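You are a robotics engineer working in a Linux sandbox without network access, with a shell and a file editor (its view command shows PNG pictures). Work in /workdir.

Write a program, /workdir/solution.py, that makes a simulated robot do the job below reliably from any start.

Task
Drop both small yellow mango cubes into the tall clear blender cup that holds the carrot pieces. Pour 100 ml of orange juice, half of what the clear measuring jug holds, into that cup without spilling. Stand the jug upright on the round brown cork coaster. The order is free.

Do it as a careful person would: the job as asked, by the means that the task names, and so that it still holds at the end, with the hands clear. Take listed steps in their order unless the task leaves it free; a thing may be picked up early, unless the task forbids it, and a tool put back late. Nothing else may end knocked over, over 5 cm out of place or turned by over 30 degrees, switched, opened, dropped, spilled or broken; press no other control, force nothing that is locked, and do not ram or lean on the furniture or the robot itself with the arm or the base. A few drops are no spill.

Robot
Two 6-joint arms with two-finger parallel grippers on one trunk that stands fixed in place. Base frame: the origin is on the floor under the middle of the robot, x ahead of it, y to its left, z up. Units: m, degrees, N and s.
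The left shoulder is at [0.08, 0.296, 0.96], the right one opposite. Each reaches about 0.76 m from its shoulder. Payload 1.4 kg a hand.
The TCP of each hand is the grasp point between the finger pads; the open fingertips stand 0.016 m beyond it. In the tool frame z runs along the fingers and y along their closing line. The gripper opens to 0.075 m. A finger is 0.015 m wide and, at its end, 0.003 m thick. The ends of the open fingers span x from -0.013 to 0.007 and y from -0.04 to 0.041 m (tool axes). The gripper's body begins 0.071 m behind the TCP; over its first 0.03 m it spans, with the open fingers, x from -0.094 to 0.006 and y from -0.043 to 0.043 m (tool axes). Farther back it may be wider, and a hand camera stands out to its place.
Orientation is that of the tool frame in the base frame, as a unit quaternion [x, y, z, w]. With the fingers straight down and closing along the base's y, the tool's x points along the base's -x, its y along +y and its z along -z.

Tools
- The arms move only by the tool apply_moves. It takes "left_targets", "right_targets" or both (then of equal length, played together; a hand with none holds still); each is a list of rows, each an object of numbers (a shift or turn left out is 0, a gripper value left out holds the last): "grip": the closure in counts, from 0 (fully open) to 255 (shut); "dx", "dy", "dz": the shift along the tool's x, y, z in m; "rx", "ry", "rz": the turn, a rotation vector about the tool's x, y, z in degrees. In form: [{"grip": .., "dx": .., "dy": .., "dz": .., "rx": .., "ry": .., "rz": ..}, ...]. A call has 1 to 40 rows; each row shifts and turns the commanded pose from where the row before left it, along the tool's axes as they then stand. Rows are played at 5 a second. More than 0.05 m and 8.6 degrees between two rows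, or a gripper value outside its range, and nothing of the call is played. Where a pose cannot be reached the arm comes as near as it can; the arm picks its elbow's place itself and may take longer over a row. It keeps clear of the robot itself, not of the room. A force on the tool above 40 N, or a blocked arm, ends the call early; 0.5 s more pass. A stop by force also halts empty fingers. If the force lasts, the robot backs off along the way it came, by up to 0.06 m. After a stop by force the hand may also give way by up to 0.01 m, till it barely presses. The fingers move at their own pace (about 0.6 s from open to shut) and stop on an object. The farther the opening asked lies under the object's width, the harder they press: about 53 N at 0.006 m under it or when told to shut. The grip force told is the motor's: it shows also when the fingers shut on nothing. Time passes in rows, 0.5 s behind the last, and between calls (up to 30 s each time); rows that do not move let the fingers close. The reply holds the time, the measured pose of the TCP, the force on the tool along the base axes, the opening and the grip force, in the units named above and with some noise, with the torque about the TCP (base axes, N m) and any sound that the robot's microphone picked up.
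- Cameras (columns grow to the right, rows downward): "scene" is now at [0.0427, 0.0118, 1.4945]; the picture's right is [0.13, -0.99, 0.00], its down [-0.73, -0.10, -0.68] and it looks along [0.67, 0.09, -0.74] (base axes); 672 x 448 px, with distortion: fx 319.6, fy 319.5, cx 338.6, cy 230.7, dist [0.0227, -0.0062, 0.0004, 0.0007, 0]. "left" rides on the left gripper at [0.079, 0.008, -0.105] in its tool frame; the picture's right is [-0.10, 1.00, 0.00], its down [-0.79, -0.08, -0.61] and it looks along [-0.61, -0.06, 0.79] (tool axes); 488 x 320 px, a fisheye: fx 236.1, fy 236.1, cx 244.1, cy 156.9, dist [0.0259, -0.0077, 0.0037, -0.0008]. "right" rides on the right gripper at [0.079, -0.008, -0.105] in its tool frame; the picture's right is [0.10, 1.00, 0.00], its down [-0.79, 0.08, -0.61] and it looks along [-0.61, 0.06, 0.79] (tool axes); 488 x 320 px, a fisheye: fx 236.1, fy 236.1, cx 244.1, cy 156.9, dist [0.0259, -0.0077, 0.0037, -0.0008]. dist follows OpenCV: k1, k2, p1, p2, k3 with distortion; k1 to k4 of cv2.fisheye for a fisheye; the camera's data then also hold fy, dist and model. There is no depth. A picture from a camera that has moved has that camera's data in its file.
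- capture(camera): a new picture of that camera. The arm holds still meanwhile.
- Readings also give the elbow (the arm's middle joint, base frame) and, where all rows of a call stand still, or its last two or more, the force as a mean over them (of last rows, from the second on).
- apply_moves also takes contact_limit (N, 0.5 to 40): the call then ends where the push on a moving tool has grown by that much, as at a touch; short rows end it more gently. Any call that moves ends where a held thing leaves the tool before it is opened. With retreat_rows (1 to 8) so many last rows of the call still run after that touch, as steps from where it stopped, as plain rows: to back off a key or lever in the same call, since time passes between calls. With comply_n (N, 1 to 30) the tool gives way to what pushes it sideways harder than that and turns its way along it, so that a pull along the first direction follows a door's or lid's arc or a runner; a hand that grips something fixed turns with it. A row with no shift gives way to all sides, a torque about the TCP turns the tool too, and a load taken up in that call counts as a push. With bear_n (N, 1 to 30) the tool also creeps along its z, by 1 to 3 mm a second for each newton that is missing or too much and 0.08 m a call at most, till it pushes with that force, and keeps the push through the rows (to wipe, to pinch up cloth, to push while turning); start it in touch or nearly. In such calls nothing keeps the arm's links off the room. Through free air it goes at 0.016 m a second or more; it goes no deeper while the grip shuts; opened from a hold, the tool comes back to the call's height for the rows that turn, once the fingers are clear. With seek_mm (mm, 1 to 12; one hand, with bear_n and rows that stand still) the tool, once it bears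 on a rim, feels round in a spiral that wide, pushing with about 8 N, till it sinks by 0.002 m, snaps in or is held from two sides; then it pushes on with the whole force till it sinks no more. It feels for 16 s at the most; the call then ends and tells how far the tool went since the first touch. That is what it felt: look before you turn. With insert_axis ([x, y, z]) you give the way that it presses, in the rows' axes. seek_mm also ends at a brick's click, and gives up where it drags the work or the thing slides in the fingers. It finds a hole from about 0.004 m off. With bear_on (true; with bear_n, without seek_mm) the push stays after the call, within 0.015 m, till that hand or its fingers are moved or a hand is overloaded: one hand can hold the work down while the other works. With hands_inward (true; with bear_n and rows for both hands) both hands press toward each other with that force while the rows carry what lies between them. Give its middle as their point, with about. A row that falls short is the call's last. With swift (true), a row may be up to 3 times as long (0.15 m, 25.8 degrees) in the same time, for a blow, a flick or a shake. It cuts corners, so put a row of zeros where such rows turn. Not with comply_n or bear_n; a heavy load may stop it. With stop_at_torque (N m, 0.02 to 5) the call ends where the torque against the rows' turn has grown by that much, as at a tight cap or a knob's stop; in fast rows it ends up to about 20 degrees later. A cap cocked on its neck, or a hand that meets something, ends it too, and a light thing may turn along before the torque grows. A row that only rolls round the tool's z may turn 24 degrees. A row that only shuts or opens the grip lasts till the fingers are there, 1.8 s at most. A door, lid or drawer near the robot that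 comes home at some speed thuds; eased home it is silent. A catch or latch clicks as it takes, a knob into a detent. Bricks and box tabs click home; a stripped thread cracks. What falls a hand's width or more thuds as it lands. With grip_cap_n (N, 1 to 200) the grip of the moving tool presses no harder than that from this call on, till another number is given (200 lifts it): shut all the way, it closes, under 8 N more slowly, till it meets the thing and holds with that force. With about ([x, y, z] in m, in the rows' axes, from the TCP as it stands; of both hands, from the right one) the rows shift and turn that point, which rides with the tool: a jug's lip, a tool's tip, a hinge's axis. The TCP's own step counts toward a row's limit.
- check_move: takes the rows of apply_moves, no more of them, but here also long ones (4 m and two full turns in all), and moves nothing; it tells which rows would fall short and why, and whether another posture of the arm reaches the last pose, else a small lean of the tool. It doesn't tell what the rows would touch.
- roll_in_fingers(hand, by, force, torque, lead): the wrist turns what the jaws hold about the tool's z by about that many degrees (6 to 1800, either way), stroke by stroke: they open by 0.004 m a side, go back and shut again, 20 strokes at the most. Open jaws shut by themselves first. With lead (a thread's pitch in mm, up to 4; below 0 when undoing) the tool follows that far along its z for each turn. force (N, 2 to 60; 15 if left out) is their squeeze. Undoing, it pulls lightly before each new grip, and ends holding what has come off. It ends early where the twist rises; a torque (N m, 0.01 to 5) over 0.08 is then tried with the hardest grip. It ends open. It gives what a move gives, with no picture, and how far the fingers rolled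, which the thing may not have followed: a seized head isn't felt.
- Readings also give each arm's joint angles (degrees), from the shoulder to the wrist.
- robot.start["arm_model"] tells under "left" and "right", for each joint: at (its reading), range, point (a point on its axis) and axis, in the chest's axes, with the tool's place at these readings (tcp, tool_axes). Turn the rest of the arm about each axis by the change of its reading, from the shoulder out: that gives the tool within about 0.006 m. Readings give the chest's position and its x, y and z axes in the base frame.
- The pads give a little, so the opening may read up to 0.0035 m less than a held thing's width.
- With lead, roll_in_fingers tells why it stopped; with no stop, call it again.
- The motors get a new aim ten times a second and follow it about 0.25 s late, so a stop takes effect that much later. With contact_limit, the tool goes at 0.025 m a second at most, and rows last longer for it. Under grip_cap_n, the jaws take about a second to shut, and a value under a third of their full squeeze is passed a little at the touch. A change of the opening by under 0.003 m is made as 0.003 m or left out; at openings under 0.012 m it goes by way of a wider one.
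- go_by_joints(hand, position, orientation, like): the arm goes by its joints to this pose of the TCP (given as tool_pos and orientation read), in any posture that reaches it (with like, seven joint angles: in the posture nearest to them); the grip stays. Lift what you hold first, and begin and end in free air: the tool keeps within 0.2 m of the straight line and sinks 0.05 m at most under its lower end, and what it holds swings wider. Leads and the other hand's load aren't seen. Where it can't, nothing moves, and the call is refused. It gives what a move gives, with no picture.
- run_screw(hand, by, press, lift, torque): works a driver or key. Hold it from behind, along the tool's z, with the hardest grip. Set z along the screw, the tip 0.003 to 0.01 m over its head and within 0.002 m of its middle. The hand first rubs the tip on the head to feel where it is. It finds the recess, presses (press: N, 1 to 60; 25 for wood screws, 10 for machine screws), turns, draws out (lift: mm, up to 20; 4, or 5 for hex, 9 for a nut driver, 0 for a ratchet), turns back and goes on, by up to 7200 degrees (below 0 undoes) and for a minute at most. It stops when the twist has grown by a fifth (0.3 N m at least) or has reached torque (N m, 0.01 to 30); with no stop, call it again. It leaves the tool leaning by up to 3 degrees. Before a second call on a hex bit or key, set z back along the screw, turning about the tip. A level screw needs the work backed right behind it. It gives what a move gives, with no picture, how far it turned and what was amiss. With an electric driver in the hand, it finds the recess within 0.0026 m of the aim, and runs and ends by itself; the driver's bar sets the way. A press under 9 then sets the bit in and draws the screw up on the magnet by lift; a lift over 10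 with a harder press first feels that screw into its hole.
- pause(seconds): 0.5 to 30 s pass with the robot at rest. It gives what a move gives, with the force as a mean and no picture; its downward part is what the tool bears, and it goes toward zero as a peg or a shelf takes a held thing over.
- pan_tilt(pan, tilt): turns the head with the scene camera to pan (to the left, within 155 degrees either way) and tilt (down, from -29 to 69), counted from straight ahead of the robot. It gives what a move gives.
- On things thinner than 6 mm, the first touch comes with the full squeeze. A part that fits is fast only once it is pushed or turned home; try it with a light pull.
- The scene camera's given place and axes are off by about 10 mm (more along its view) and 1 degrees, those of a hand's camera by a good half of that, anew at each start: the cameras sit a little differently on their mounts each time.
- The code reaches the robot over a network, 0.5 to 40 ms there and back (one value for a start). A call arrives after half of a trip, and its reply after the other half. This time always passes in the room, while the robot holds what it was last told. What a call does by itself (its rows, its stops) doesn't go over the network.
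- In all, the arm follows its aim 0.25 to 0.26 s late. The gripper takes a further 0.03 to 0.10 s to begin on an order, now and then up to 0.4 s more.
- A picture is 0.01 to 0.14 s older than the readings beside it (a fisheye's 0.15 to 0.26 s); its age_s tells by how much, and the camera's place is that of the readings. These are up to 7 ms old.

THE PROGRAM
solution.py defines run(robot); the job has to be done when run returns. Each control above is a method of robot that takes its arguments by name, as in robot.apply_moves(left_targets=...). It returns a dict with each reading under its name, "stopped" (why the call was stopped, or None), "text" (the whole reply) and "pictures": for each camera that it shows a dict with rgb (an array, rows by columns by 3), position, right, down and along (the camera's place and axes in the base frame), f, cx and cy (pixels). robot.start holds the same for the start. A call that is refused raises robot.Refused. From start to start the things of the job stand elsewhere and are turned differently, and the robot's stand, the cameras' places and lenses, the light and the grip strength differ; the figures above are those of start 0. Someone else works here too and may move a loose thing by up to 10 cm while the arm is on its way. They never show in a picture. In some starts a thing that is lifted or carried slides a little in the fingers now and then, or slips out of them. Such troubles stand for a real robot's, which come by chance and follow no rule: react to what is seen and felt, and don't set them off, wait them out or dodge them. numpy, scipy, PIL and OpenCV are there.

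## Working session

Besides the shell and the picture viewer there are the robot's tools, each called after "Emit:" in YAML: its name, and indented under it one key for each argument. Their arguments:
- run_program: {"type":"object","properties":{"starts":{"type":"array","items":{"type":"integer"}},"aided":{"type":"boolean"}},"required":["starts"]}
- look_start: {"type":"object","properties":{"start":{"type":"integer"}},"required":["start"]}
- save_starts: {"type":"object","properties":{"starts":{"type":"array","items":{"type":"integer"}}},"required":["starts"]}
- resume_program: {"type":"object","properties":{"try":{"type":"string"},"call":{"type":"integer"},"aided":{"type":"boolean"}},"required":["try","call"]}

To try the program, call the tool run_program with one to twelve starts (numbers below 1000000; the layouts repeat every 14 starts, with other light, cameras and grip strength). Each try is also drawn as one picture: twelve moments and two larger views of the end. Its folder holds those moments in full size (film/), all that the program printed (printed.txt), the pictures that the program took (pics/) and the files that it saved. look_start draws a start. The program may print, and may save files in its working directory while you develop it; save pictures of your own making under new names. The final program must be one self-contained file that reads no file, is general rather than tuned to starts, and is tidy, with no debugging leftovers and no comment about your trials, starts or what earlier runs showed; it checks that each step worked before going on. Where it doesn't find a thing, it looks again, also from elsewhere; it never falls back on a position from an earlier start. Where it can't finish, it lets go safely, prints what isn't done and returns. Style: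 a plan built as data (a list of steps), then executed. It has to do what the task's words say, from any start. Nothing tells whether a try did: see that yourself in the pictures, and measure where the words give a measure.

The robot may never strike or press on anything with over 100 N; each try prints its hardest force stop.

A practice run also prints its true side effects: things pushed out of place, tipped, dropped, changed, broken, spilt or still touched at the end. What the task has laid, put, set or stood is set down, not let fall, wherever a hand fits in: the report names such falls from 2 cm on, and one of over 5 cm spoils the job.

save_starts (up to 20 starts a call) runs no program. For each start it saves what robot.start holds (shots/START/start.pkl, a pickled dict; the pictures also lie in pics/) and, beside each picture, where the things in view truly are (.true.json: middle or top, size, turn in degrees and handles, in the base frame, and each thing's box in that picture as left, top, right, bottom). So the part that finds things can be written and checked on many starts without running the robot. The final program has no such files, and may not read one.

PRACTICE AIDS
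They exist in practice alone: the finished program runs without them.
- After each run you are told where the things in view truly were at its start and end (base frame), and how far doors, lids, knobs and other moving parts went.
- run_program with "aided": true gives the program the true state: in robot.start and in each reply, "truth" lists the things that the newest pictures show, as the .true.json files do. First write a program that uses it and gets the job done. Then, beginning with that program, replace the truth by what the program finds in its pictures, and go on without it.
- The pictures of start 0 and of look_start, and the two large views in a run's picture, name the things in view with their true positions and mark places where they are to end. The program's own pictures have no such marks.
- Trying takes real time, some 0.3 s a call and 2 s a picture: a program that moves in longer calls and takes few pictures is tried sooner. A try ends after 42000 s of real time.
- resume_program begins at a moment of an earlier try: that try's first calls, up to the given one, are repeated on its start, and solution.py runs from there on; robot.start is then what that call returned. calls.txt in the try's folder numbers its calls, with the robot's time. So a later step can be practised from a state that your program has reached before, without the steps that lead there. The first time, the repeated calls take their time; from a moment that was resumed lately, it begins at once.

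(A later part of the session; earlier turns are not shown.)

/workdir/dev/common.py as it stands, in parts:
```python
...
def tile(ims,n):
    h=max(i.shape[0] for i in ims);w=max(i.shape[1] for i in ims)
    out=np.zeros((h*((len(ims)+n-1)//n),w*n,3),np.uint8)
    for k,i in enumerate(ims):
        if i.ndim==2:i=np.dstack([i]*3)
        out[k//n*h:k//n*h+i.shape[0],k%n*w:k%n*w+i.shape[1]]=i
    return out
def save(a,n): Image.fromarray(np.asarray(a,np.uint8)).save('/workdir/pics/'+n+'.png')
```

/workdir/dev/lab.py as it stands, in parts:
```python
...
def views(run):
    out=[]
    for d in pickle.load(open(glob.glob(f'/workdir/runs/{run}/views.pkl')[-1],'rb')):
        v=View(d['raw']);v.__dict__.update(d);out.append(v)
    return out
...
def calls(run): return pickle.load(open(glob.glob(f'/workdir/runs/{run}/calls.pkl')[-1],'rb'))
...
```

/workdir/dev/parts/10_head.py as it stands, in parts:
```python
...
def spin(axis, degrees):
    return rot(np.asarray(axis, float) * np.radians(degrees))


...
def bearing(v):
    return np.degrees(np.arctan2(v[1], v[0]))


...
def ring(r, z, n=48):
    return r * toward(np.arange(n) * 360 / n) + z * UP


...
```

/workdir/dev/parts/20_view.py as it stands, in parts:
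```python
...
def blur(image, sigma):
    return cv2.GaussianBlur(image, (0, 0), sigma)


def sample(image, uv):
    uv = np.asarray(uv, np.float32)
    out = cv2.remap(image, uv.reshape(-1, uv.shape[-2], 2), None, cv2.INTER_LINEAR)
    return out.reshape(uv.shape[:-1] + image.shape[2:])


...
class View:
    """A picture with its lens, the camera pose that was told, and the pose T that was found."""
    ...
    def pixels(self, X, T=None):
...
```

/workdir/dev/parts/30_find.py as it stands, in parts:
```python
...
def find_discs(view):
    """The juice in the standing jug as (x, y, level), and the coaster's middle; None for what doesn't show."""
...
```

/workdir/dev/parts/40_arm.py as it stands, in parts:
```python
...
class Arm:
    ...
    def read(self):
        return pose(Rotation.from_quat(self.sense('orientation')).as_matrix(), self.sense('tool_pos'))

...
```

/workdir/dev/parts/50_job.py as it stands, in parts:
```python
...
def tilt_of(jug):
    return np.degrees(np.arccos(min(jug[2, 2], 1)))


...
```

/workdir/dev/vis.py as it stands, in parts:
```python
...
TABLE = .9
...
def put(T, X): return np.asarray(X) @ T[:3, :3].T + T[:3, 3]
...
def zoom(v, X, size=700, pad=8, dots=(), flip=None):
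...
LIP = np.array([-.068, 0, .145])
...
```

Emit:
resume_program:
  try: "011_start5"
  call: 79
  aided: true

```text
start 5: the program crashed; ended at 140 s after 4 calls; force stops 0; side effects: jug is still touched; picture: runs/016_start5/film.png
truly, at the start (base frame, m): mango piece middle [0.641, -0.088, 0.933], turned 91.0 degrees; blender cup middle [0.58, 0.049, 0.995], turned -90.0 degrees; mango piece middle [0.643, -0.229, 0.932], turned 65.0 degrees; measuring jug middle [0.522, 0.27, 0.972], turned 25.0 degrees; coaster middle [0.476, -0.132, 0.903], turned 34.0 degrees; top island utensil unit drawer middle [0.602, 0.38, 0.78], slid to 0.0 (shut 0.0, open 0.475); right island crockery cupboard door middle [0.404, -0.319, 0.511], turned to 0.0 degrees (shut 0.0, open 108.0); second island utensil unit drawer middle [0.602, 0.38, 0.636], slid to 0.0 (shut 0.0, open 0.475); carrot piece middle [0.571, 0.054, 0.938], turned -39.0 degrees; carrot piece middle [0.572, 0.049, 0.915], turned 5.0 degrees; carrot piece middle [0.594, 0.053, 0.914], turned 5.0 degrees; carrot piece middle [0.573, 0.043, 0.961], turned -5.0 degrees; carrot piece middle [0.573, 0.036, 0.985], turned 64.0 degrees; carrot piece middle [0.598, 0.06, 0.964], turned 22.0 degrees; carrot piece middle [0.592, 0.034, 0.941], turned 12.0 degrees
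truly, at the end (base frame, m): mango piece middle [0.578, 0.069, 0.983], turned 46.0 degrees; blender cup middle [0.58, 0.049, 0.995], turned -90.0 degrees; mango piece middle [0.573, 0.074, 0.968], turned 64.0 degrees; measuring jug middle [0.52, 0.281, 0.998], turned 21.0 degrees; coaster middle [0.476, -0.132, 0.903], turned 34.0 degrees; carrot piece middle [0.598, 0.06, 0.964], turned 22.0 degrees; top island utensil unit drawer middle [0.602, 0.38, 0.78], slid to 0.0 (shut 0.0, open 0.475); carrot piece middle [0.571, 0.054, 0.938], turned -39.0 degrees; mango middle [0.779, 0.402, 0.926], turned -21.0 degrees; carrot piece middle [0.573, 0.036, 0.985], turned 64.0 degrees; carrot piece middle [0.573, 0.043, 0.961], turned -5.0 degrees; carrot piece middle [0.572, 0.049, 0.915], turned 5.0 degrees; carrot piece middle [0.594, 0.053, 0.914], turned 5.0 degrees; carrot piece middle [0.592, 0.034, 0.941], turned 12.0 degrees; carrot middle [0.869, 0.116, 0.914], turned 164.0 degrees; second island utensil unit drawer middle [0.602, 0.38, 0.636], slid to 0.0 (shut 0.0, open 0.475)
truly, parts that move: top island utensil unit drawer slides from 0 (shut) to 475 (open) mm: 0 at the start, 0 to 0 on the way, 0 at the end; right island crockery cupboard door turns from 0 (shut) to 108 (open) degrees: 0 at the start, 0 to 0 on the way, 0 at the end; second island utensil unit drawer slides from 0 (shut) to 475 (open) mm: 0 at the start, 0 to 0 on the way, 0 at the end
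122.0 0.0076 51.1 [0.4981, 0.3214, 1.051] None ([0.519, 0.27, 0.973], 21.0, 1)
124.6 0.0073 50.5 [0.4997, 0.3225, 1.08] None ([0.52, 0.275, 0.998], 21.0, 2)
133.0 0.0073 50.7 [0.5588, 0.3003, 1.0848] None ([0.543, 0.25, 1.009], -20.0, 1)
140.1 0.0073 50.8 [0.5013, 0.3268, 1.0805] None ([0.52, 0.281, 0.998], 21.0, 3)
Traceback (most recent call last):
  File "solution.py", line 14, in run
    raise_at_end(robot); raise SystemError('test only')
                         ^^^^^^^^^^^^^^^^^^^^^^^^^^^^^^
SystemError: test only
```

```bash
cd /workdir/dev; cat > mk5.py <<'E'
import sys,pickle
C={c['n']:c for c in pickle.load(open('/workdir/runs/011_start5/calls.pkl','rb'))}
cap,split,cycles=float(sys.argv[1]),int(sys.argv[2]),int(sys.argv[3])
pre=sys.argv[4] if len(sys.argv)>4 else '[]'
carry=[{k:v/split for k,v in r.items()} for r in C[83]['kw']['left_targets'] for _ in range(split)]
open('/workdir/solution.py','w').write(f'''
import time, numpy as np
from scipy.spatial.transform import Rotation
def run(robot):
    def go(rows, **k):
        r = robot.apply_moves(left_targets=rows, **k)
        j = [o for o in r.get('truth') or [] if o['name'] == 'measuring jug']
        print(r['clock'], r['left_opening'], r['left_finger_force'], (r['stopped'] or '')[:18], j and ((1e3 * Rotation.from_quat(r['left_orientation']).inv().apply(np.array(j[0]['centre']) - r['left_tool_pos'])).round().tolist(), j[0]['yaw'], j[0]['tilt']))
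        assert not r['stopped']
    if {pre}: go({pre})
    go([{{'grip': 255}}, {{'dz': 0.}}], grip_cap_n={cap})
    go({C[81]['kw']['left_targets']!r})
    time.sleep(1.3)
    for _ in range({cycles}):
        rows = {carry!r}
        go(rows)
        rows = {[{k:-v for k,v in r.items()} for r in carry[::-1]]!r}
        go(rows)
    raise SystemError('test only')
''')
E
python mk5.py 15 1 5
```

```text
(no output)
```

Emit:
resume_program:
  try: "011_start5"
  call: 79
  aided: true

```text
start 5: the program crashed; ended at 155 s after 12 calls; force stops 0; side effects: jug is still touched; picture: runs/017_start5/film.png
truly, at the start (base frame, m): mango piece middle [0.641, -0.088, 0.933], turned 91.0 degrees; blender cup middle [0.58, 0.049, 0.995], turned -90.0 degrees; mango piece middle [0.643, -0.229, 0.932], turned 65.0 degrees; measuring jug middle [0.522, 0.27, 0.972], turned 25.0 degrees; coaster middle [0.476, -0.132, 0.903], turned 34.0 degrees; top island utensil unit drawer middle [0.602, 0.38, 0.78], slid to 0.0 (shut 0.0, open 0.475); right island crockery cupboard door middle [0.404, -0.319, 0.511], turned to 0.0 degrees (shut 0.0, open 108.0); second island utensil unit drawer middle [0.602, 0.38, 0.636], slid to 0.0 (shut 0.0, open 0.475); carrot piece middle [0.571, 0.054, 0.938], turned -39.0 degrees; carrot piece middle [0.572, 0.049, 0.915], turned 5.0 degrees; carrot piece middle [0.594, 0.053, 0.914], turned 5.0 degrees; carrot piece middle [0.573, 0.043, 0.961], turned -5.0 degrees; carrot piece middle [0.573, 0.036, 0.985], turned 64.0 degrees; carrot piece middle [0.598, 0.06, 0.964], turned 22.0 degrees; carrot piece middle [0.592, 0.034, 0.941], turned 12.0 degrees
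truly, at the end (base frame, m): mango piece middle [0.578, 0.069, 0.983], turned 46.0 degrees; blender cup middle [0.58, 0.049, 0.995], turned -90.0 degrees; mango piece middle [0.573, 0.074, 0.968], turned 64.0 degrees; measuring jug middle [0.534, 0.299, 0.998], turned 23.0 degrees; coaster middle [0.476, -0.132, 0.903], turned 34.0 degrees; top island utensil unit drawer middle [0.602, 0.38, 0.78], slid to 0.0 (shut 0.0, open 0.475); mango middle [0.779, 0.402, 0.926], turned -21.0 degrees; carrot piece middle [0.598, 0.06, 0.964], turned 22.0 degrees; carrot piece middle [0.571, 0.054, 0.938], turned -39.0 degrees; carrot piece middle [0.573, 0.036, 0.985], turned 64.0 degrees; carrot piece middle [0.573, 0.043, 0.961], turned -5.0 degrees; carrot piece middle [0.572, 0.049, 0.915], turned 5.0 degrees; carrot piece middle [0.594, 0.053, 0.914], turned 5.0 degrees; carrot piece middle [0.592, 0.034, 0.941], turned 12.0 degrees; carrot middle [0.869, 0.116, 0.914], turned 164.0 degrees; second island utensil unit drawer middle [0.602, 0.38, 0.636], slid to 0.0 (shut 0.0, open 0.475)
truly, parts that move: top island utensil unit drawer slides from 0 (shut) to 475 (open) mm: 0 at the start, 0 to 0 on the way, 0 at the end; right island crockery cupboard door turns from 0 (shut) to 108 (open) degrees: 0 at the start, 0 to 0 on the way, 0 at the end; second island utensil unit drawer slides from 0 (shut) to 475 (open) mm: 0 at the start, 0 to 0 on the way, 0 at the end
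123.7 0.0078 36.1  ([69.0, -48.0, 46.0], 21.0, 0)
126.2 0.0076 34.5  ([72.0, -45.0, 48.0], 22.0, 2)
130.2 0.0076 34.6  ([63.0, -49.0, 46.0], -19.0, 1)
132.9 0.0076 34.7  ([72.0, -44.0, 48.0], 22.0, 3)
135.7 0.0076 35.1  ([63.0, -49.0, 47.0], -19.0, 0)
138.4 0.0076 34.6  ([72.0, -44.0, 48.0], 22.0, 2)
141.1 0.0076 34.8  ([63.0, -49.0, 47.0], -19.0, 0)
143.8 0.0076 35.0  ([72.0, -44.0, 48.0], 22.0, 2)
146.6 0.0076 35.1  ([63.0, -49.0, 47.0], -19.0, 0)
149.3 0.007 32.1  ([71.0, -44.0, 52.0], 23.0, 3)
152.0 0.007 31.9  ([62.0, -50.0, 51.0], -18.0, 2)
154.8 0.007 31.8  ([71.0, -44.0, 51.0], 23.0, 2)
Traceback (most recent call last):
  File "solution.py", line 19, in run
    raise SystemError('test only')
SystemError: test only
```

```bash
cd /workdir/dev; ls ../runs/015_start5/film; python - <<'E'
from lab import *
from PIL import Image
fs=sorted(glob.glob('/workdir/runs/015_start5/film/*.png'))
ims=[np.array(Image.open(f).convert('RGB')) for f in fs]
print(ims[0].shape)
save(tile([cv2.resize(i[110:310,110:330],None,fx=1.3,fy=1.3) for i in ims[-5:]],5),'z')
E
```

```text
00_0s.png
01_11s.png
02_24s.png
03_35s.png
04_46s.png
05_59s.png
06_66s.png
07_78s.png
08_91s.png
09_104s.png
10_118s.png
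11_130s.png
(400, 640, 3)
```

View /workdir/pics/z.png

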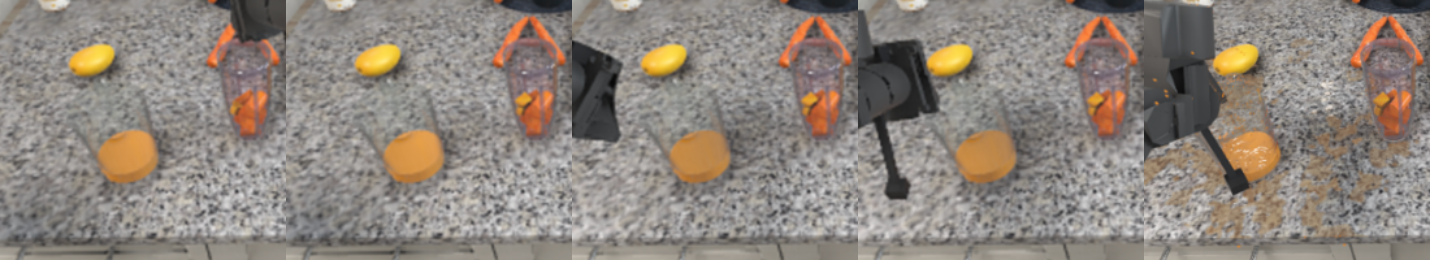

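```bash
cd /workdir/dev; python - <<'E'
s=open('mk5.py').read()
a=s.index("    for _ in range({cycles}):");b=s.index("    raise SystemError")
s=s[:a]+'''    base = {carry!r}
    for k in {cycles}:
        rows = [{{n: v / k for n, v in r.items()}} for r in base for _ in range(k)]
        go(rows)
        go([{{n: -v for n, v in r.items()}} for r in rows[::-1]])
'''+s[b:]
s=s.replace("int(sys.argv[3])","sys.argv[3]")
open('mk5.py','w').write(s)
E
python mk5.py 200 1 "[2,2,2,1,1,1,1,1,1]"
```

```text
(no output)
```

Emit:
resume_program:
  try: "011_start5"
  call: 79
  aided: true

```text
start 5: the program crashed; ended at 189 s after 20 calls; force stops 0; side effects: jug is still touched; picture: runs/018_start5/film.png
truly, at the start (base frame, m): mango piece middle [0.641, -0.088, 0.933], turned 91.0 degrees; blender cup middle [0.58, 0.049, 0.995], turned -90.0 degrees; mango piece middle [0.643, -0.229, 0.932], turned 65.0 degrees; measuring jug middle [0.522, 0.27, 0.972], turned 25.0 degrees; coaster middle [0.476, -0.132, 0.903], turned 34.0 degrees; top island utensil unit drawer middle [0.602, 0.38, 0.78], slid to 0.0 (shut 0.0, open 0.475); right island crockery cupboard door middle [0.404, -0.319, 0.511], turned to 0.0 degrees (shut 0.0, open 108.0); second island utensil unit drawer middle [0.602, 0.38, 0.636], slid to 0.0 (shut 0.0, open 0.475); carrot piece middle [0.571, 0.054, 0.938], turned -39.0 degrees; carrot piece middle [0.572, 0.049, 0.915], turned 5.0 degrees; carrot piece middle [0.594, 0.053, 0.914], turned 5.0 degrees; carrot piece middle [0.573, 0.043, 0.961], turned -5.0 degrees; carrot piece middle [0.573, 0.036, 0.985], turned 64.0 degrees; carrot piece middle [0.598, 0.06, 0.964], turned 22.0 degrees; carrot piece middle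 [0.592, 0.034, 0.941], turned 12.0 degrees
truly, at the end (base frame, m): mango piece middle [0.578, 0.069, 0.983], turned 46.0 degrees; blender cup middle [0.58, 0.049, 0.995], turned -90.0 degrees; mango piece middle [0.573, 0.074, 0.968], turned 64.0 degrees; measuring jug middle [0.554, 0.31, 0.999], turned 28.0 degrees; coaster middle [0.476, -0.132, 0.903], turned 34.0 degrees; mango middle [0.779, 0.402, 0.926], turned -21.0 degrees; top island utensil unit drawer middle [0.602, 0.38, 0.78], slid to 0.0 (shut 0.0, open 0.475); carrot piece middle [0.598, 0.06, 0.964], turned 22.0 degrees; carrot piece middle [0.571, 0.054, 0.938], turned -39.0 degrees; carrot piece middle [0.573, 0.036, 0.985], turned 64.0 degrees; carrot piece middle [0.573, 0.043, 0.961], turned -5.0 degrees; carrot piece middle [0.572, 0.049, 0.915], turned 5.0 degrees; carrot piece middle [0.594, 0.053, 0.914], turned 5.0 degrees; carrot piece middle [0.592, 0.034, 0.941], turned 12.0 degrees; carrot middle [0.869, 0.116, 0.914], turned 164.0 degrees; second island utensil unit drawer middle [0.602, 0.38, 0.636], slid to 0.0 (shut 0.0, open 0.475)
truly, parts that move: top island utensil unit drawer slides from 0 (shut) to 475 (open) mm: 0 at the start, 0 to 0 on the way, 0 at the end; right island crockery cupboard door turns from 0 (shut) to 108 (open) degrees: 0 at the start, 0 to 0 on the way, 0 at the end; second island utensil unit drawer slides from 0 (shut) to 475 (open) mm: 0 at the start, 0 to 0 on the way, 0 at the end
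122.0 0.0076 51.1  ([68.0, -49.0, 46.0], 21.0, 1)
124.6 0.0073 50.5  ([71.0, -46.0, 48.0], 21.0, 2)
130.8 0.0073 50.7  ([62.0, -49.0, 47.0], -20.0, 1)
135.7 0.0073 50.8  ([71.0, -45.0, 47.0], 21.0, 3)
140.7 0.0073 51.2  ([62.0, -49.0, 46.0], -20.0, 1)
145.6 0.0073 50.7  ([71.0, -44.0, 48.0], 21.0, 3)
150.5 0.0073 50.9  ([62.0, -49.0, 47.0], -20.0, 1)
155.4 0.0073 51.1  ([71.0, -44.0, 49.0], 21.0, 3)
158.2 0.0065 51.2  ([59.0, -49.0, 54.0], -17.0, 5)
160.9 0.0065 50.9  ([68.0, -45.0, 55.0], 23.0, 4)
163.7 0.0065 50.7  ([59.0, -49.0, 53.0], -17.0, 5)
166.6 0.0065 51.2  ([68.0, -44.0, 55.0], 24.0, 5)
169.3 0.0065 50.4  ([59.0, -49.0, 54.0], -17.0, 5)
172.0 0.0065 51.1  ([68.0, -45.0, 55.0], 24.0, 4)
174.8 0.0065 51.1  ([59.0, -49.0, 54.0], -17.0, 5)
177.5 0.0059 51.1  ([66.0, -45.0, 60.0], 26.0, 7)
180.2 0.0059 51.3  ([56.0, -50.0, 59.0], -15.0, 8)
182.9 0.0054 50.2  ([64.0, -46.0, 65.0], 28.0, 9)
185.9 0.0054 51.0  ([54.0, -49.0, 63.0], -13.0, 10)
188.6 0.0054 51.2  ([64.0, -45.0, 65.0], 28.0, 9)
Traceback (most recent call last):
  File "solution.py", line 19, in run
    raise SystemError('test only')
SystemError: test only
```

```bash
cd /workdir/dev; python - <<'E'
from lab import *
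import os
for d in sorted(glob.glob('/workdir/runs/0*_start*')):
    run=os.path.basename(d)
    if run<'006' or not os.path.exists(d+'/calls.pkl'): continue
    C=calls(run)
    for i,c in enumerate(C):
        for side in ('left','right'):
            rows=c['kw'].get(side+'_targets')
            if rows and rows[0].get('grip',0)>=250 and .012<c[side+'_opening'] and (run>'011' or c[side+'_finger_force']>10):
                seq=[]
                for e in C[i:]:
                    r=e['kw'].get(side+'_targets')
                    if e is not c and r and 'grip' in r[0]: break
                    if side+'_opening' in e: seq.append((e[side+'_opening']*1e3,e[side+'_finger_force']))
                print(run[1:3],run[9:],c['n'],'dt %.1f'%(c['clock']-C[i-1].get('clock',0)),' '.join('%.1f/%.0f'%tuple(x) for x in seq[:4]+seq[-1:]))
E
sed -n 2,18p ../runs/014_start32/out.txt | cut -c1-120
```

```text
06 13 100 dt 3.1 21.1/12 21.1/7 21.1/8 21.1/8 21.1/7
07 11 39 dt 3.1 20.1/22 18.9/7 18.9/7 18.9/7 18.9/7
07 11 130 dt 3.4 17.7/22 16.4/7 16.4/7 16.4/6 16.4/6
11 11 22 dt 3.3 20.1/7 20.1/7 20.1/7 20.1/7 20.1/7
11 11 44 dt 3.4 18.6/8 18.6/7 18.6/6 18.6/7 18.6/7
11 12 30 dt 4.0 16.7/5 16.7/5 16.7/5 16.7/5 16.7/5
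11 12 59 dt 3.4 20.9/6 20.8/6 20.8/6 20.8/6 20.8/5
11 13 22 dt 3.1 20.3/17 20.3/5 20.3/6 20.3/6 20.3/6
11 13 42 dt 3.2 22.6/2 22.6/2 0.0/44 0.0/44 0.0/44
11 17 24 dt 4.1 19.0/6 19.0/6 19.0/6 19.0/6 19.0/6
11 17 45 dt 3.1 21.0/5 21.0/5 21.0/6 21.0/6 21.0/6
11 21 24 dt 3.3 20.2/7 20.2/7 20.2/6 20.2/7 20.2/7
11 21 46 dt 3.3 20.5/8 20.5/7 20.5/8 20.5/8 20.5/7
11 5 25 dt 3.3 20.8/4 20.8/4 20.5/3 20.5/3 20.5/3
11 5 48 dt 3.1 22.1/3 22.1/3 22.1/2 22.1/2 22.1/3
13 13 24 dt 2.5 22.2/6 22.2/7 22.2/7 22.2/6 22.2/6
14 20 23 dt 2.8 17.9/7 17.9/7 17.9/7 17.9/7 17.9/7
14 20 45 dt 2.8 20.7/7 20.7/6 20.7/7 20.7/6 20.7/6
14 22 25 dt 2.5 21.6/3 21.6/3 21.6/3 21.6/3 21.6/3
14 22 47 dt 2.6 22.4/3 22.4/3 22.4/4 22.4/3 22.4/3
14 23 25 dt 2.8 19.0/6 19.0/6 19.0/6 19.0/6 19.0/5
14 23 43 dt 2.5 20.6/6 20.6/6 20.6/7 20.6/6 20.6/6
14 24 23 dt 2.7 18.5/4 18.5/4 18.5/4 18.5/4 18.5/4
14 24 42 dt 2.7 21.5/4 21.5/5 21.5/4 21.5/5 21.5/5
14 28 25 dt 2.7 18.9/4 18.9/4 18.6/3 18.6/2 18.6/2
14 28 47 dt 2.8 19.1/7 19.1/7 19.1/7 19.1/6 19.1/6
14 29 21 dt 2.5 21.3/2 21.6/3 21.3/3 21.3/3 21.3/2
14 29 41 dt 2.5 21.9/3 21.9/2 17.8/7 17.8/7 17.8/7
14 32 23 dt 3.1 18.7/16 18.3/6 18.3/6 18.3/6 18.3/6
14 32 43 dt 2.5 20.7/6 20.7/6 20.7/5 20.7/6 20.7/6
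#13 cube_grasp right heading 25 pitch 50 tip z 926.8
#16 fit_block  [613.9 -52.3 931.5] yaw 60 tilt 0 miss 0.67 
#16 cube_grasp right heading 60 pitch 42 tip z 926.3
#20 fit_block  [614.8 -52.2 931.7] yaw 150 tilt 0 miss 0.63 
#23 grip right 0 4 -> 0.0187 16.0 [ 1.2  1.7 -0.6  0.1 -0.6  0.2]
#28 cup_is_unmoved  True [533.1  96.6] [-11.3 -14.1] 0.16 [ 0.3 -0.3] 0.70
  #32 None ['heard: thud']
#35 survey  cup [532.4  96.5] juice [587.6 250.   26.7] coaster [ 453.1 -197.2] cubes [ 680.6 -209.3]
#35 cube_grasp right heading 10 pitch 44 tip z 926.8
#37 fit_block  [ 683.9 -210.2  931.4] yaw 85 tilt 0 miss 0.63 
#37 cube_grasp right heading -5 pitch 44 tip z 926.2
#41 fit_block  [ 683.9 -210.1  931.3] yaw 80 tilt 0 miss 0.56 
#43 grip right 0 4 -> 0.0207 5.8 [ 3.2  2.6 -0.2  0.4 -0.7  0.1]
#48 cup_is_unmoved  True [532.7  96.7] [-10.1 -10.3] 0.23 [ 0.  -0.1] 0.69
  #52 None ['heard: thud']
#56 survey  cup [532.6  96.4] juice [587.6 249.7  26.7] coaster False cubes
#57 survey  cup [533.2  96.8] juice [588.1 249.   26. ] coaster [ 453.2 -197.1] cubes
```

```bash
cd /workdir/dev; grep "find_rim\|measure_j" ../runs/014_start23/out.txt | awk -F'[# ]' '$2>105 && $2<165' | cut -c1-130; python - <<'E'
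from lab import *
V=[v for v in views('014_start23') if v.tag=='wedge']
ims=[]
for v in V[1:]:
    X=np.r_[ring(.06,TABLE),ring(.06,TABLE+.24)]+at(v.cup,0)
    im=np.ascontiguousarray(zoom(v,X,size=400,pad=2));cv2.putText(im,str(v.call),(3,12),0,.4,(0,128,0));ims.append(im)
save(tile(ims,7),'z')
E
```

```text
#110 find_rim  1.22 az -32.0 side -1 [-0.4 -0.  -1.1 -0.7  1.4 -1.2] [ 504.7  201.9 1011. ] yaw -19 tilt 3.0 
#115 find_rim  1.24 az -31.9 side -1 [ 0.5  0.  -2.3 -1.4  1.6 -2.5] [ 432.3 -152.8 1040.1] yaw -119 tilt 1.4 
#120 find_rim  1.27 az -32.6 side -1 [ 1.1  0.  -2.1 -1.9  0.9 -2.7] [ 449.1 -139.7 1108.2] yaw -118 tilt 34.4 
#126 find_rim  1.42 az -32.4 side -1 [ 0.5  0.  -0.9 -1.  -0.3 -1.6] [ 458.4 -119.4 1150.6] yaw -123 tilt 52.2 
#127 measure_juice  221.9 ml [1.3 3.7 2. ] 0.90 tilt 52.0 lip [ -9.8 -24.3  37.4] 
#131 measure_juice  212.3 ml [ 0.2  0.9 -0.2] 0.99 tilt 56.1 lip [-12.1 -22.7  30.3] 
#133 measure_juice  210.0 ml [1.2 1.2 1.1] 0.96 tilt 62.6 lip [-13.3 -19.3  32.7] 
#135 measure_juice  207.2 ml [2.4 1.7 1.4] 0.90 tilt 65.0 lip [-14.  -17.8  30.9] 
#137 measure_juice  183.0 ml [-1.3  0.9  1.3] 0.93 tilt 67.2 lip [-13.4 -17.2  29.1] 
#139 measure_juice  158.2 ml [1.2 1.8 1.3] 0.96 tilt 69.3 lip [-13.3 -18.3  29.7] 
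#141 measure_juice  120.5 ml [-3.5  1.   1.5] 0.82 tilt 70.9 lip [-14.1 -18.   31.6] 
#143 measure_juice  129.3 ml [2.7 2.4 1.8] 0.91 tilt 71.7 lip [-14.9 -18.2  31.2] 
#145 measure_juice  104.9 ml [-4.2  0.5  2.2] 0.93 tilt 72.3 lip [-15.1 -18.8  31.8] 
#147 measure_juice  105.1 ml [-2.1  1.3  1.8] 0.94 tilt 72.3 lip [-14.2 -18.7  30.5] 
#149 measure_juice  104.7 ml [-0.5  1.5  1.9] 0.94 tilt 72.6 lip [-14.5 -18.8  29.9] 
#151 measure_juice  94.5 ml [-5.5  0.8  1.9] 0.93 tilt 73.1 lip [-14.3 -18.9  29.8] 
#153 find_rim  1.13 az -32.6 side -1 [ 1.1 -0.  -1.6 -1.5 -0.2 -1.7] [ 466.5 -106.5 1150.6] yaw -118 tilt 64.9 
#154 measure_juice  100.2 ml [-0.3  3.6  0.4] 0.85 tilt 64.8 lip [ -9.6 -16.6  13.9] 
#160 measure_juice  101.8 ml [ 1.1 -0.5  0.9] 0.93 tilt 66.4 lip [-11.  -18.8  23.1] 
```

View /workdir/pics/z.png

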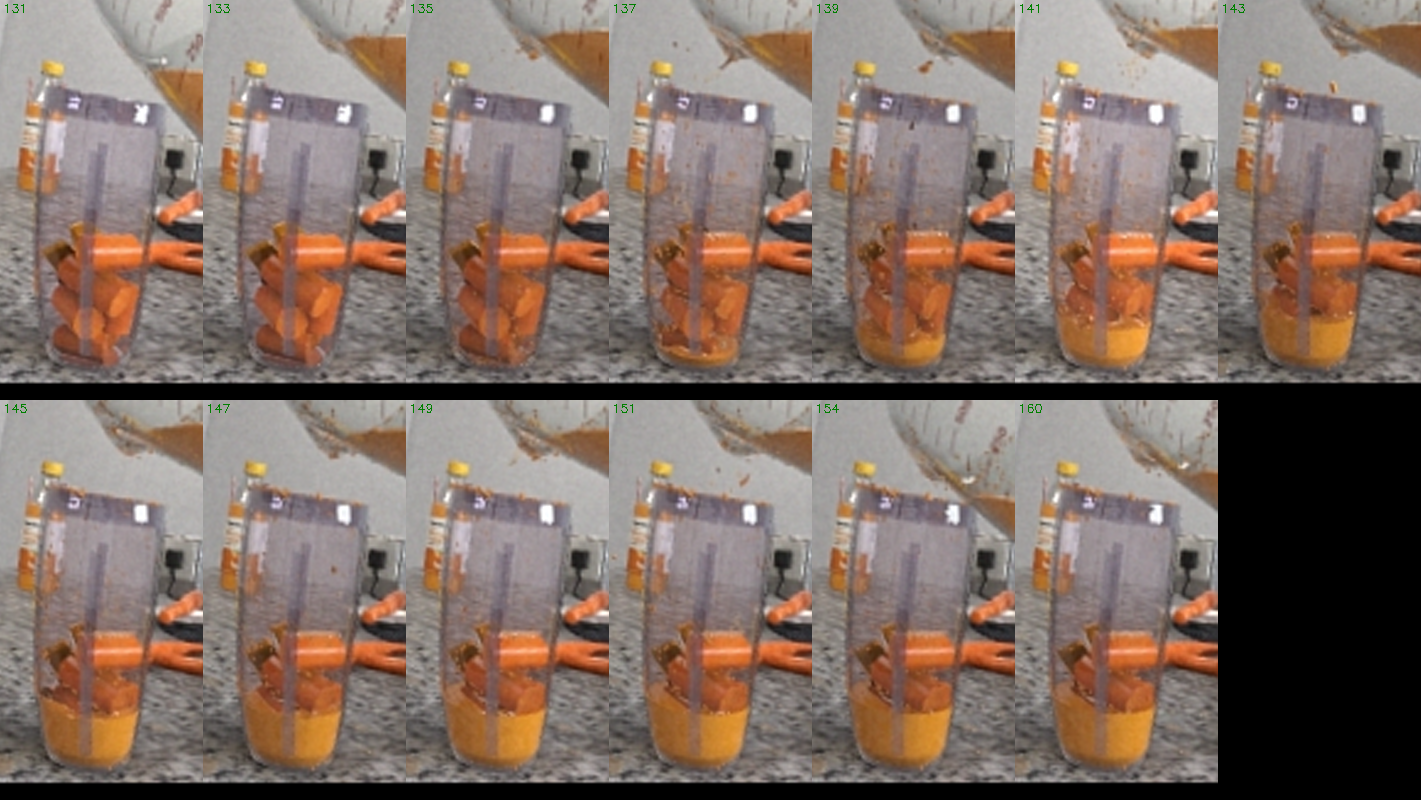

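```bash
cd /workdir/dev; cat > lips.py <<'E'
from lab import *
import os
ims=[]
for d in sorted(sum([glob.glob(f'/workdir/runs/{p}') for p in sys.argv[1:]],[])):
    run=os.path.basename(d)
    if not os.path.exists(d+'/views.pkl'): continue
    raw=pickle.load(open(d+'/views.pkl','rb'))
    W=[v for v in raw if v['tag']=='wedge'];t=np.array([tilt_of(v['jug']) for v in W]);top=t.argmax()
    out=[]
    for v in W:
        J=v['jug'];way=bearing(J[:3,2]);out.append(spin(UP,-way)@(put(J,LIP)+v['off']*[0,0,1]-at(v['cup'],1.09))*1e3)
    out=np.array(out)
    print(run,'way %4.0f'%way,'steps',top-1,'of',len(W),'poise',out[1],'pour',out[2:top+1].mean(0),'z',out[2:top+1,2].round().astype(int),'min z %.0f'%out[:,2].min())
    S=[v for v in raw if v['tag']=='survey']
    a,b=[View(v['raw']) for v in (S[0],S[-1])];a.T=b.T=S[0]['T']
    g=np.mgrid[.16:-.16:-.00135,.16:-.16:-.00135];P=np.stack([g[0],g[1],0*g[0]],-1)+at(W[0]['cup'],TABLE)
    df=sample(blur(b.warm-a.warm,.7),b.pixels(P))
    im=np.ascontiguousarray(np.dstack([np.clip(60+df*900,0,255)]*3).astype(np.uint8));c=len(im)//2
    cv2.arrowedLine(im,(c,c),(int(c-40*np.sin(np.radians(way))),int(c-40*np.cos(np.radians(way)))),(255,0,0),1);cv2.putText(im,run,(3,12),0,.4,(0,255,0));ims.append(im)
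save(tile(ims,6),'z')
E
python lips.py '011_*' '014_*'
```

```text
011_start11 way  -60 steps 9 of 13 poise [-24.5   1.6  26.6] pour [-23.4  -2.6  32.4] z [28 30 33 34 34 34 33 34 33] min z 15
011_start12 way  -42 steps 8 of 12 poise [-23.5  -0.3  28.4] pour [-21.8  -1.3  20.2] z [22 20 21 21 21 19 20 18] min z 12
011_start13 way  -48 steps 9 of 14 poise [-25.   -1.   29.4] pour [-25.3  -4.9  32.5] z [34 32 35 32 33 31 32 32 32] min z 15
011_start17 way  -78 steps 10 of 26 poise [-25.5   0.6  26.6] pour [-22.7   0.7  23.8] z [23 22 25 25 24 24 23 24 24 24] min z 16
011_start21 way  132 steps 8 of 12 poise [-23.2  -0.2  27.1] pour [-21.6   0.   23.3] z [22 23 24 24 24 23 22 23] min z 12
011_start5 way   66 steps 8 of 22 poise [-25.3   1.   31.3] pour [-23.9   2.   25. ] z [27 26 28 24 25 25 22 22] min z 10
014_start20 way   96 steps 10 of 14 poise [-23.9   0.4  31.6] pour [-25.1   3.3  22.2] z [24 23 21 23 24 23 21 21 21 20] min z 10
014_start22 way  -60 steps 11 of 15 poise [-24.6  -0.1  26.8] pour [-22.6  -4.   33.8] z [29 33 36 35 35 35 35 34 32 34 34] min z 17
014_start23 way   60 steps 10 of 14 poise [-25.7  -0.8  30.1] pour [-23.    3.   32.4] z [34 32 30 31 33 33 34 32 32 32] min z 14
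014_start24 way  -66 steps 8 of 27 poise [-24.5  -0.8  29.6] pour [-23.6  -3.9  30.4] z [27 27 31 31 32 32 32 31] min z 13
014_start28 way   66 steps 11 of 15 poise [-24.1   0.5  29.7] pour [-23.1  -0.4  21.3] z [26 22 21 22 22 22 22 20 20 20 18] min z 10
014_start29 way   54 steps 9 of 13 poise [-25.5  -0.9  24.4] pour [-23.4   3.9  26.9] z [29 27 27 27 27 26 27 26 27] min z 12
014_start32 way -144 steps 8 of 12 poise [-23.7   0.7  25.5] pour [-22.4   0.6  24.6] z [24 25 25 25 25 24 24 24] min z 12
```

View /workdir/pics/z.png

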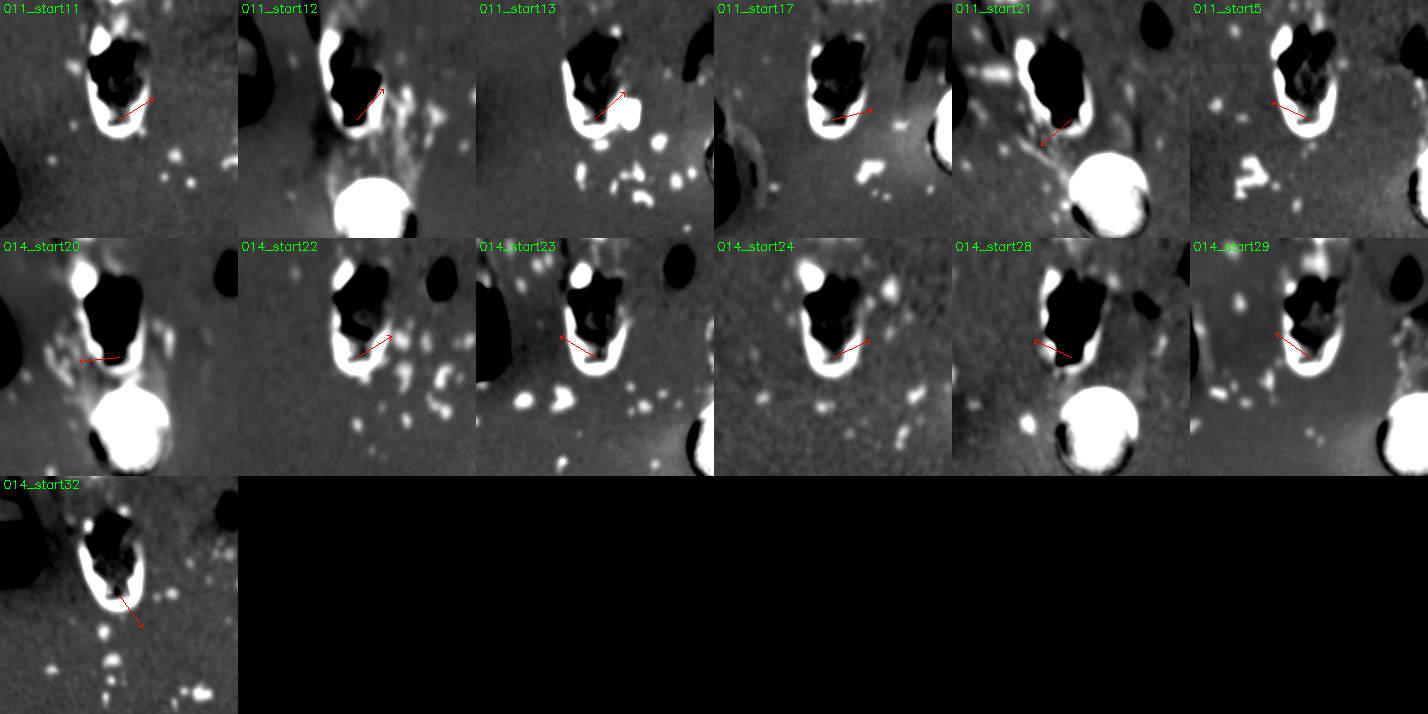

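```bash
cd /workdir/dev; python - <<'E'
s=open('lips.py').read()
s=s.replace("    print(run,'way","    msg=(run,'way").replace("'poise',out[1],","")
s=s.replace("    im=np.ascont","""    bg=ndimage.median_filter(df,21);ok=np.ones(df.shape,bool)
    for X in [CUP_POINTS*[1.25,1.25,1.03]+at(W[0]['cup'],TABLE-.004)]+[np.r_[ring(.075,TABLE),ring(.08,TABLE+.15)]+at(j,0) for j in [find_discs(b)[0]] if j is not None]:
        m=cv2.fillConvexPoly(np.zeros(b.warm.shape,np.float32),cv2.convexHull(b.pixels(X).astype(np.int32)),1);ok&=sample(m,b.pixels(P))==0
    ok&=sample(ndimage.maximum_filter(np.abs(a.warm),5),b.pixels(P))<.25
    print(*msg,'stain %.1f'%((df-bg)*((df-bg)>.04)*ok).sum(),'area %.2f'%ok.mean())
    im=np.ascont""")
s=s.replace(",'z',out[2:top+1,2].round().astype(int)","").replace("top=t.argmax()","\n    if len(t)<3: continue\n    top=t.argmax()")
open('lips.py','w').write(s)
E
python lips.py '008_*' '011_*' '014_*'
```

```text
008_start0 way  -72 steps 6 of 9 pour [-11.3   0.5  17.2] min z 16 stain 10.2 area 0.37
008_start10 way  -66 steps 3 of 12 pour [-12.8  -3.6  28.5] min z 19 stain 29.5 area 0.70
008_start2 way  -60 steps 17 of 20 pour [-12.3  -1.2  24.3] min z 18 stain 96.3 area 0.70
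011_start11 way  -60 steps 9 of 13 pour [-23.4  -2.6  32.4] min z 15 stain 63.2 area 0.69
011_start12 way  -42 steps 8 of 12 pour [-21.8  -1.3  20.2] min z 12 stain 11.6 area 0.33
011_start13 way  -48 steps 9 of 14 pour [-25.3  -4.9  32.5] min z 15 stain 287.3 area 0.66
011_start17 way  -78 steps 10 of 26 pour [-22.7   0.7  23.8] min z 16 stain 58.6 area 0.60
011_start21 way  132 steps 8 of 12 pour [-21.6   0.   23.3] min z 12 stain 33.8 area 0.32
011_start5 way   66 steps 8 of 22 pour [-23.9   2.   25. ] min z 10 stain 100.0 area 0.62
014_start20 way   96 steps 10 of 14 pour [-25.1   3.3  22.2] min z 10 stain 10.0 area 0.33
014_start22 way  -60 steps 11 of 15 pour [-22.6  -4.   33.8] min z 17 stain 122.3 area 0.71
014_start23 way   60 steps 10 of 14 pour [-23.    3.   32.4] min z 14 stain 158.7 area 0.56
014_start24 way  -66 steps 8 of 27 pour [-23.6  -3.9  30.4] min z 13 stain 79.4 area 0.70
014_start28 way   66 steps 11 of 15 pour [-23.1  -0.4  21.3] min z 10 stain 35.3 area 0.38
014_start29 way   54 steps 9 of 13 pour [-23.4   3.9  26.9] min z 12 stain 91.3 area 0.53
014_start32 way -144 steps 8 of 12 pour [-22.4   0.6  24.6] min z 12 stain 126.0 area 0.64
```

```bash
cd /workdir/dev; sed -i "s/go(\[{{'grip': 255}}, {{'dz': 0.}}\], grip_cap_n={cap})/go([{{'grip': 244}}, {{'grip': 255}}], grip_cap_n={cap})/" mk5.py; python mk5.py 18 1 "[1,1,1,1,1,1,1,1]"; grep -n "grip" ../solution.py | cut -c1-100
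```

```text
11:    go([{'grip': 244}, {'grip': 255}], grip_cap_n=18.0)
```

Emit:
resume_program:
  try: "011_start5"
  call: 79
  aided: true

```text
start 5: the program crashed; ended at 171 s after 18 calls; force stops 0; side effects: jug is still touched; picture: runs/019_start5/film.png
truly, at the start (base frame, m): mango piece middle [0.641, -0.088, 0.933], turned 91.0 degrees; blender cup middle [0.58, 0.049, 0.995], turned -90.0 degrees; mango piece middle [0.643, -0.229, 0.932], turned 65.0 degrees; measuring jug middle [0.522, 0.27, 0.972], turned 25.0 degrees; coaster middle [0.476, -0.132, 0.903], turned 34.0 degrees; top island utensil unit drawer middle [0.602, 0.38, 0.78], slid to 0.0 (shut 0.0, open 0.475); right island crockery cupboard door middle [0.404, -0.319, 0.511], turned to 0.0 degrees (shut 0.0, open 108.0); second island utensil unit drawer middle [0.602, 0.38, 0.636], slid to 0.0 (shut 0.0, open 0.475); carrot piece middle [0.571, 0.054, 0.938], turned -39.0 degrees; carrot piece middle [0.572, 0.049, 0.915], turned 5.0 degrees; carrot piece middle [0.594, 0.053, 0.914], turned 5.0 degrees; carrot piece middle [0.573, 0.043, 0.961], turned -5.0 degrees; carrot piece middle [0.573, 0.036, 0.985], turned 64.0 degrees; carrot piece middle [0.598, 0.06, 0.964], turned 22.0 degrees; carrot piece middle [0.592, 0.034, 0.941], turned 12.0 degrees
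truly, at the end (base frame, m): mango piece middle [0.578, 0.069, 0.983], turned 46.0 degrees; blender cup middle [0.58, 0.049, 0.995], turned -90.0 degrees; mango piece middle [0.573, 0.074, 0.968], turned 64.0 degrees; measuring jug middle [0.545, 0.311, 0.999], turned 25.0 degrees; coaster middle [0.476, -0.132, 0.903], turned 34.0 degrees; mango middle [0.779, 0.402, 0.926], turned -21.0 degrees; top island utensil unit drawer middle [0.602, 0.38, 0.78], slid to 0.0 (shut 0.0, open 0.475); carrot piece middle [0.598, 0.06, 0.964], turned 22.0 degrees; carrot piece middle [0.571, 0.054, 0.938], turned -39.0 degrees; carrot piece middle [0.573, 0.036, 0.985], turned 64.0 degrees; carrot piece middle [0.573, 0.043, 0.961], turned -5.0 degrees; carrot piece middle [0.572, 0.049, 0.915], turned 5.0 degrees; carrot piece middle [0.594, 0.053, 0.914], turned 5.0 degrees; carrot piece middle [0.592, 0.034, 0.941], turned 12.0 degrees; carrot middle [0.869, 0.116, 0.914], turned 164.0 degrees; second island utensil unit drawer middle [0.602, 0.38, 0.636], slid to 0.0 (shut 0.0, open 0.475)
truly, parts that move: top island utensil unit drawer slides from 0 (shut) to 475 (open) mm: 0 at the start, 0 to 0 on the way, 0 at the end; right island crockery cupboard door turns from 0 (shut) to 108 (open) degrees: 0 at the start, 0 to 0 on the way, 0 at the end; second island utensil unit drawer slides from 0 (shut) to 475 (open) mm: 0 at the start, 0 to 0 on the way, 0 at the end
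123.7 0.0078 36.1  ([69.0, -48.0, 46.0], 21.0, 0)
126.2 0.0076 34.5  ([72.0, -46.0, 47.0], 22.0, 2)
130.3 0.0076 34.6  ([63.0, -49.0, 46.0], -19.0, 0)
133.0 0.0076 34.7  ([73.0, -44.0, 48.0], 22.0, 3)
135.7 0.0076 35.1  ([63.0, -49.0, 47.0], -19.0, 0)
138.4 0.0076 34.6  ([72.0, -44.0, 48.0], 22.0, 3)
141.2 0.0076 34.8  ([62.0, -49.0, 46.0], -19.0, 0)
143.9 0.0076 35.0  ([72.0, -44.0, 48.0], 22.0, 2)
146.6 0.0076 35.1  ([63.0, -49.0, 46.0], -19.0, 0)
149.4 0.0065 29.8  ([70.0, -45.0, 56.0], 25.0, 4)
152.1 0.0065 29.5  ([60.0, -50.0, 55.0], -16.0, 4)
154.8 0.0065 29.5  ([69.0, -45.0, 56.0], 25.0, 4)
157.5 0.0065 30.0  ([60.0, -49.0, 55.0], -16.0, 4)
160.3 0.0065 30.3  ([70.0, -45.0, 56.0], 25.0, 4)
163.0 0.0065 29.2  ([60.0, -50.0, 55.0], -16.0, 4)
165.7 0.0065 29.9  ([69.0, -45.0, 56.0], 25.0, 4)
168.4 0.0065 30.1  ([60.0, -50.0, 55.0], -16.0, 5)
171.2 0.0065 29.0  ([70.0, -45.0, 56.0], 25.0, 4)
Traceback (most recent call last):
  File "solution.py", line 19, in run
    raise SystemError('test only')
SystemError: test only
```

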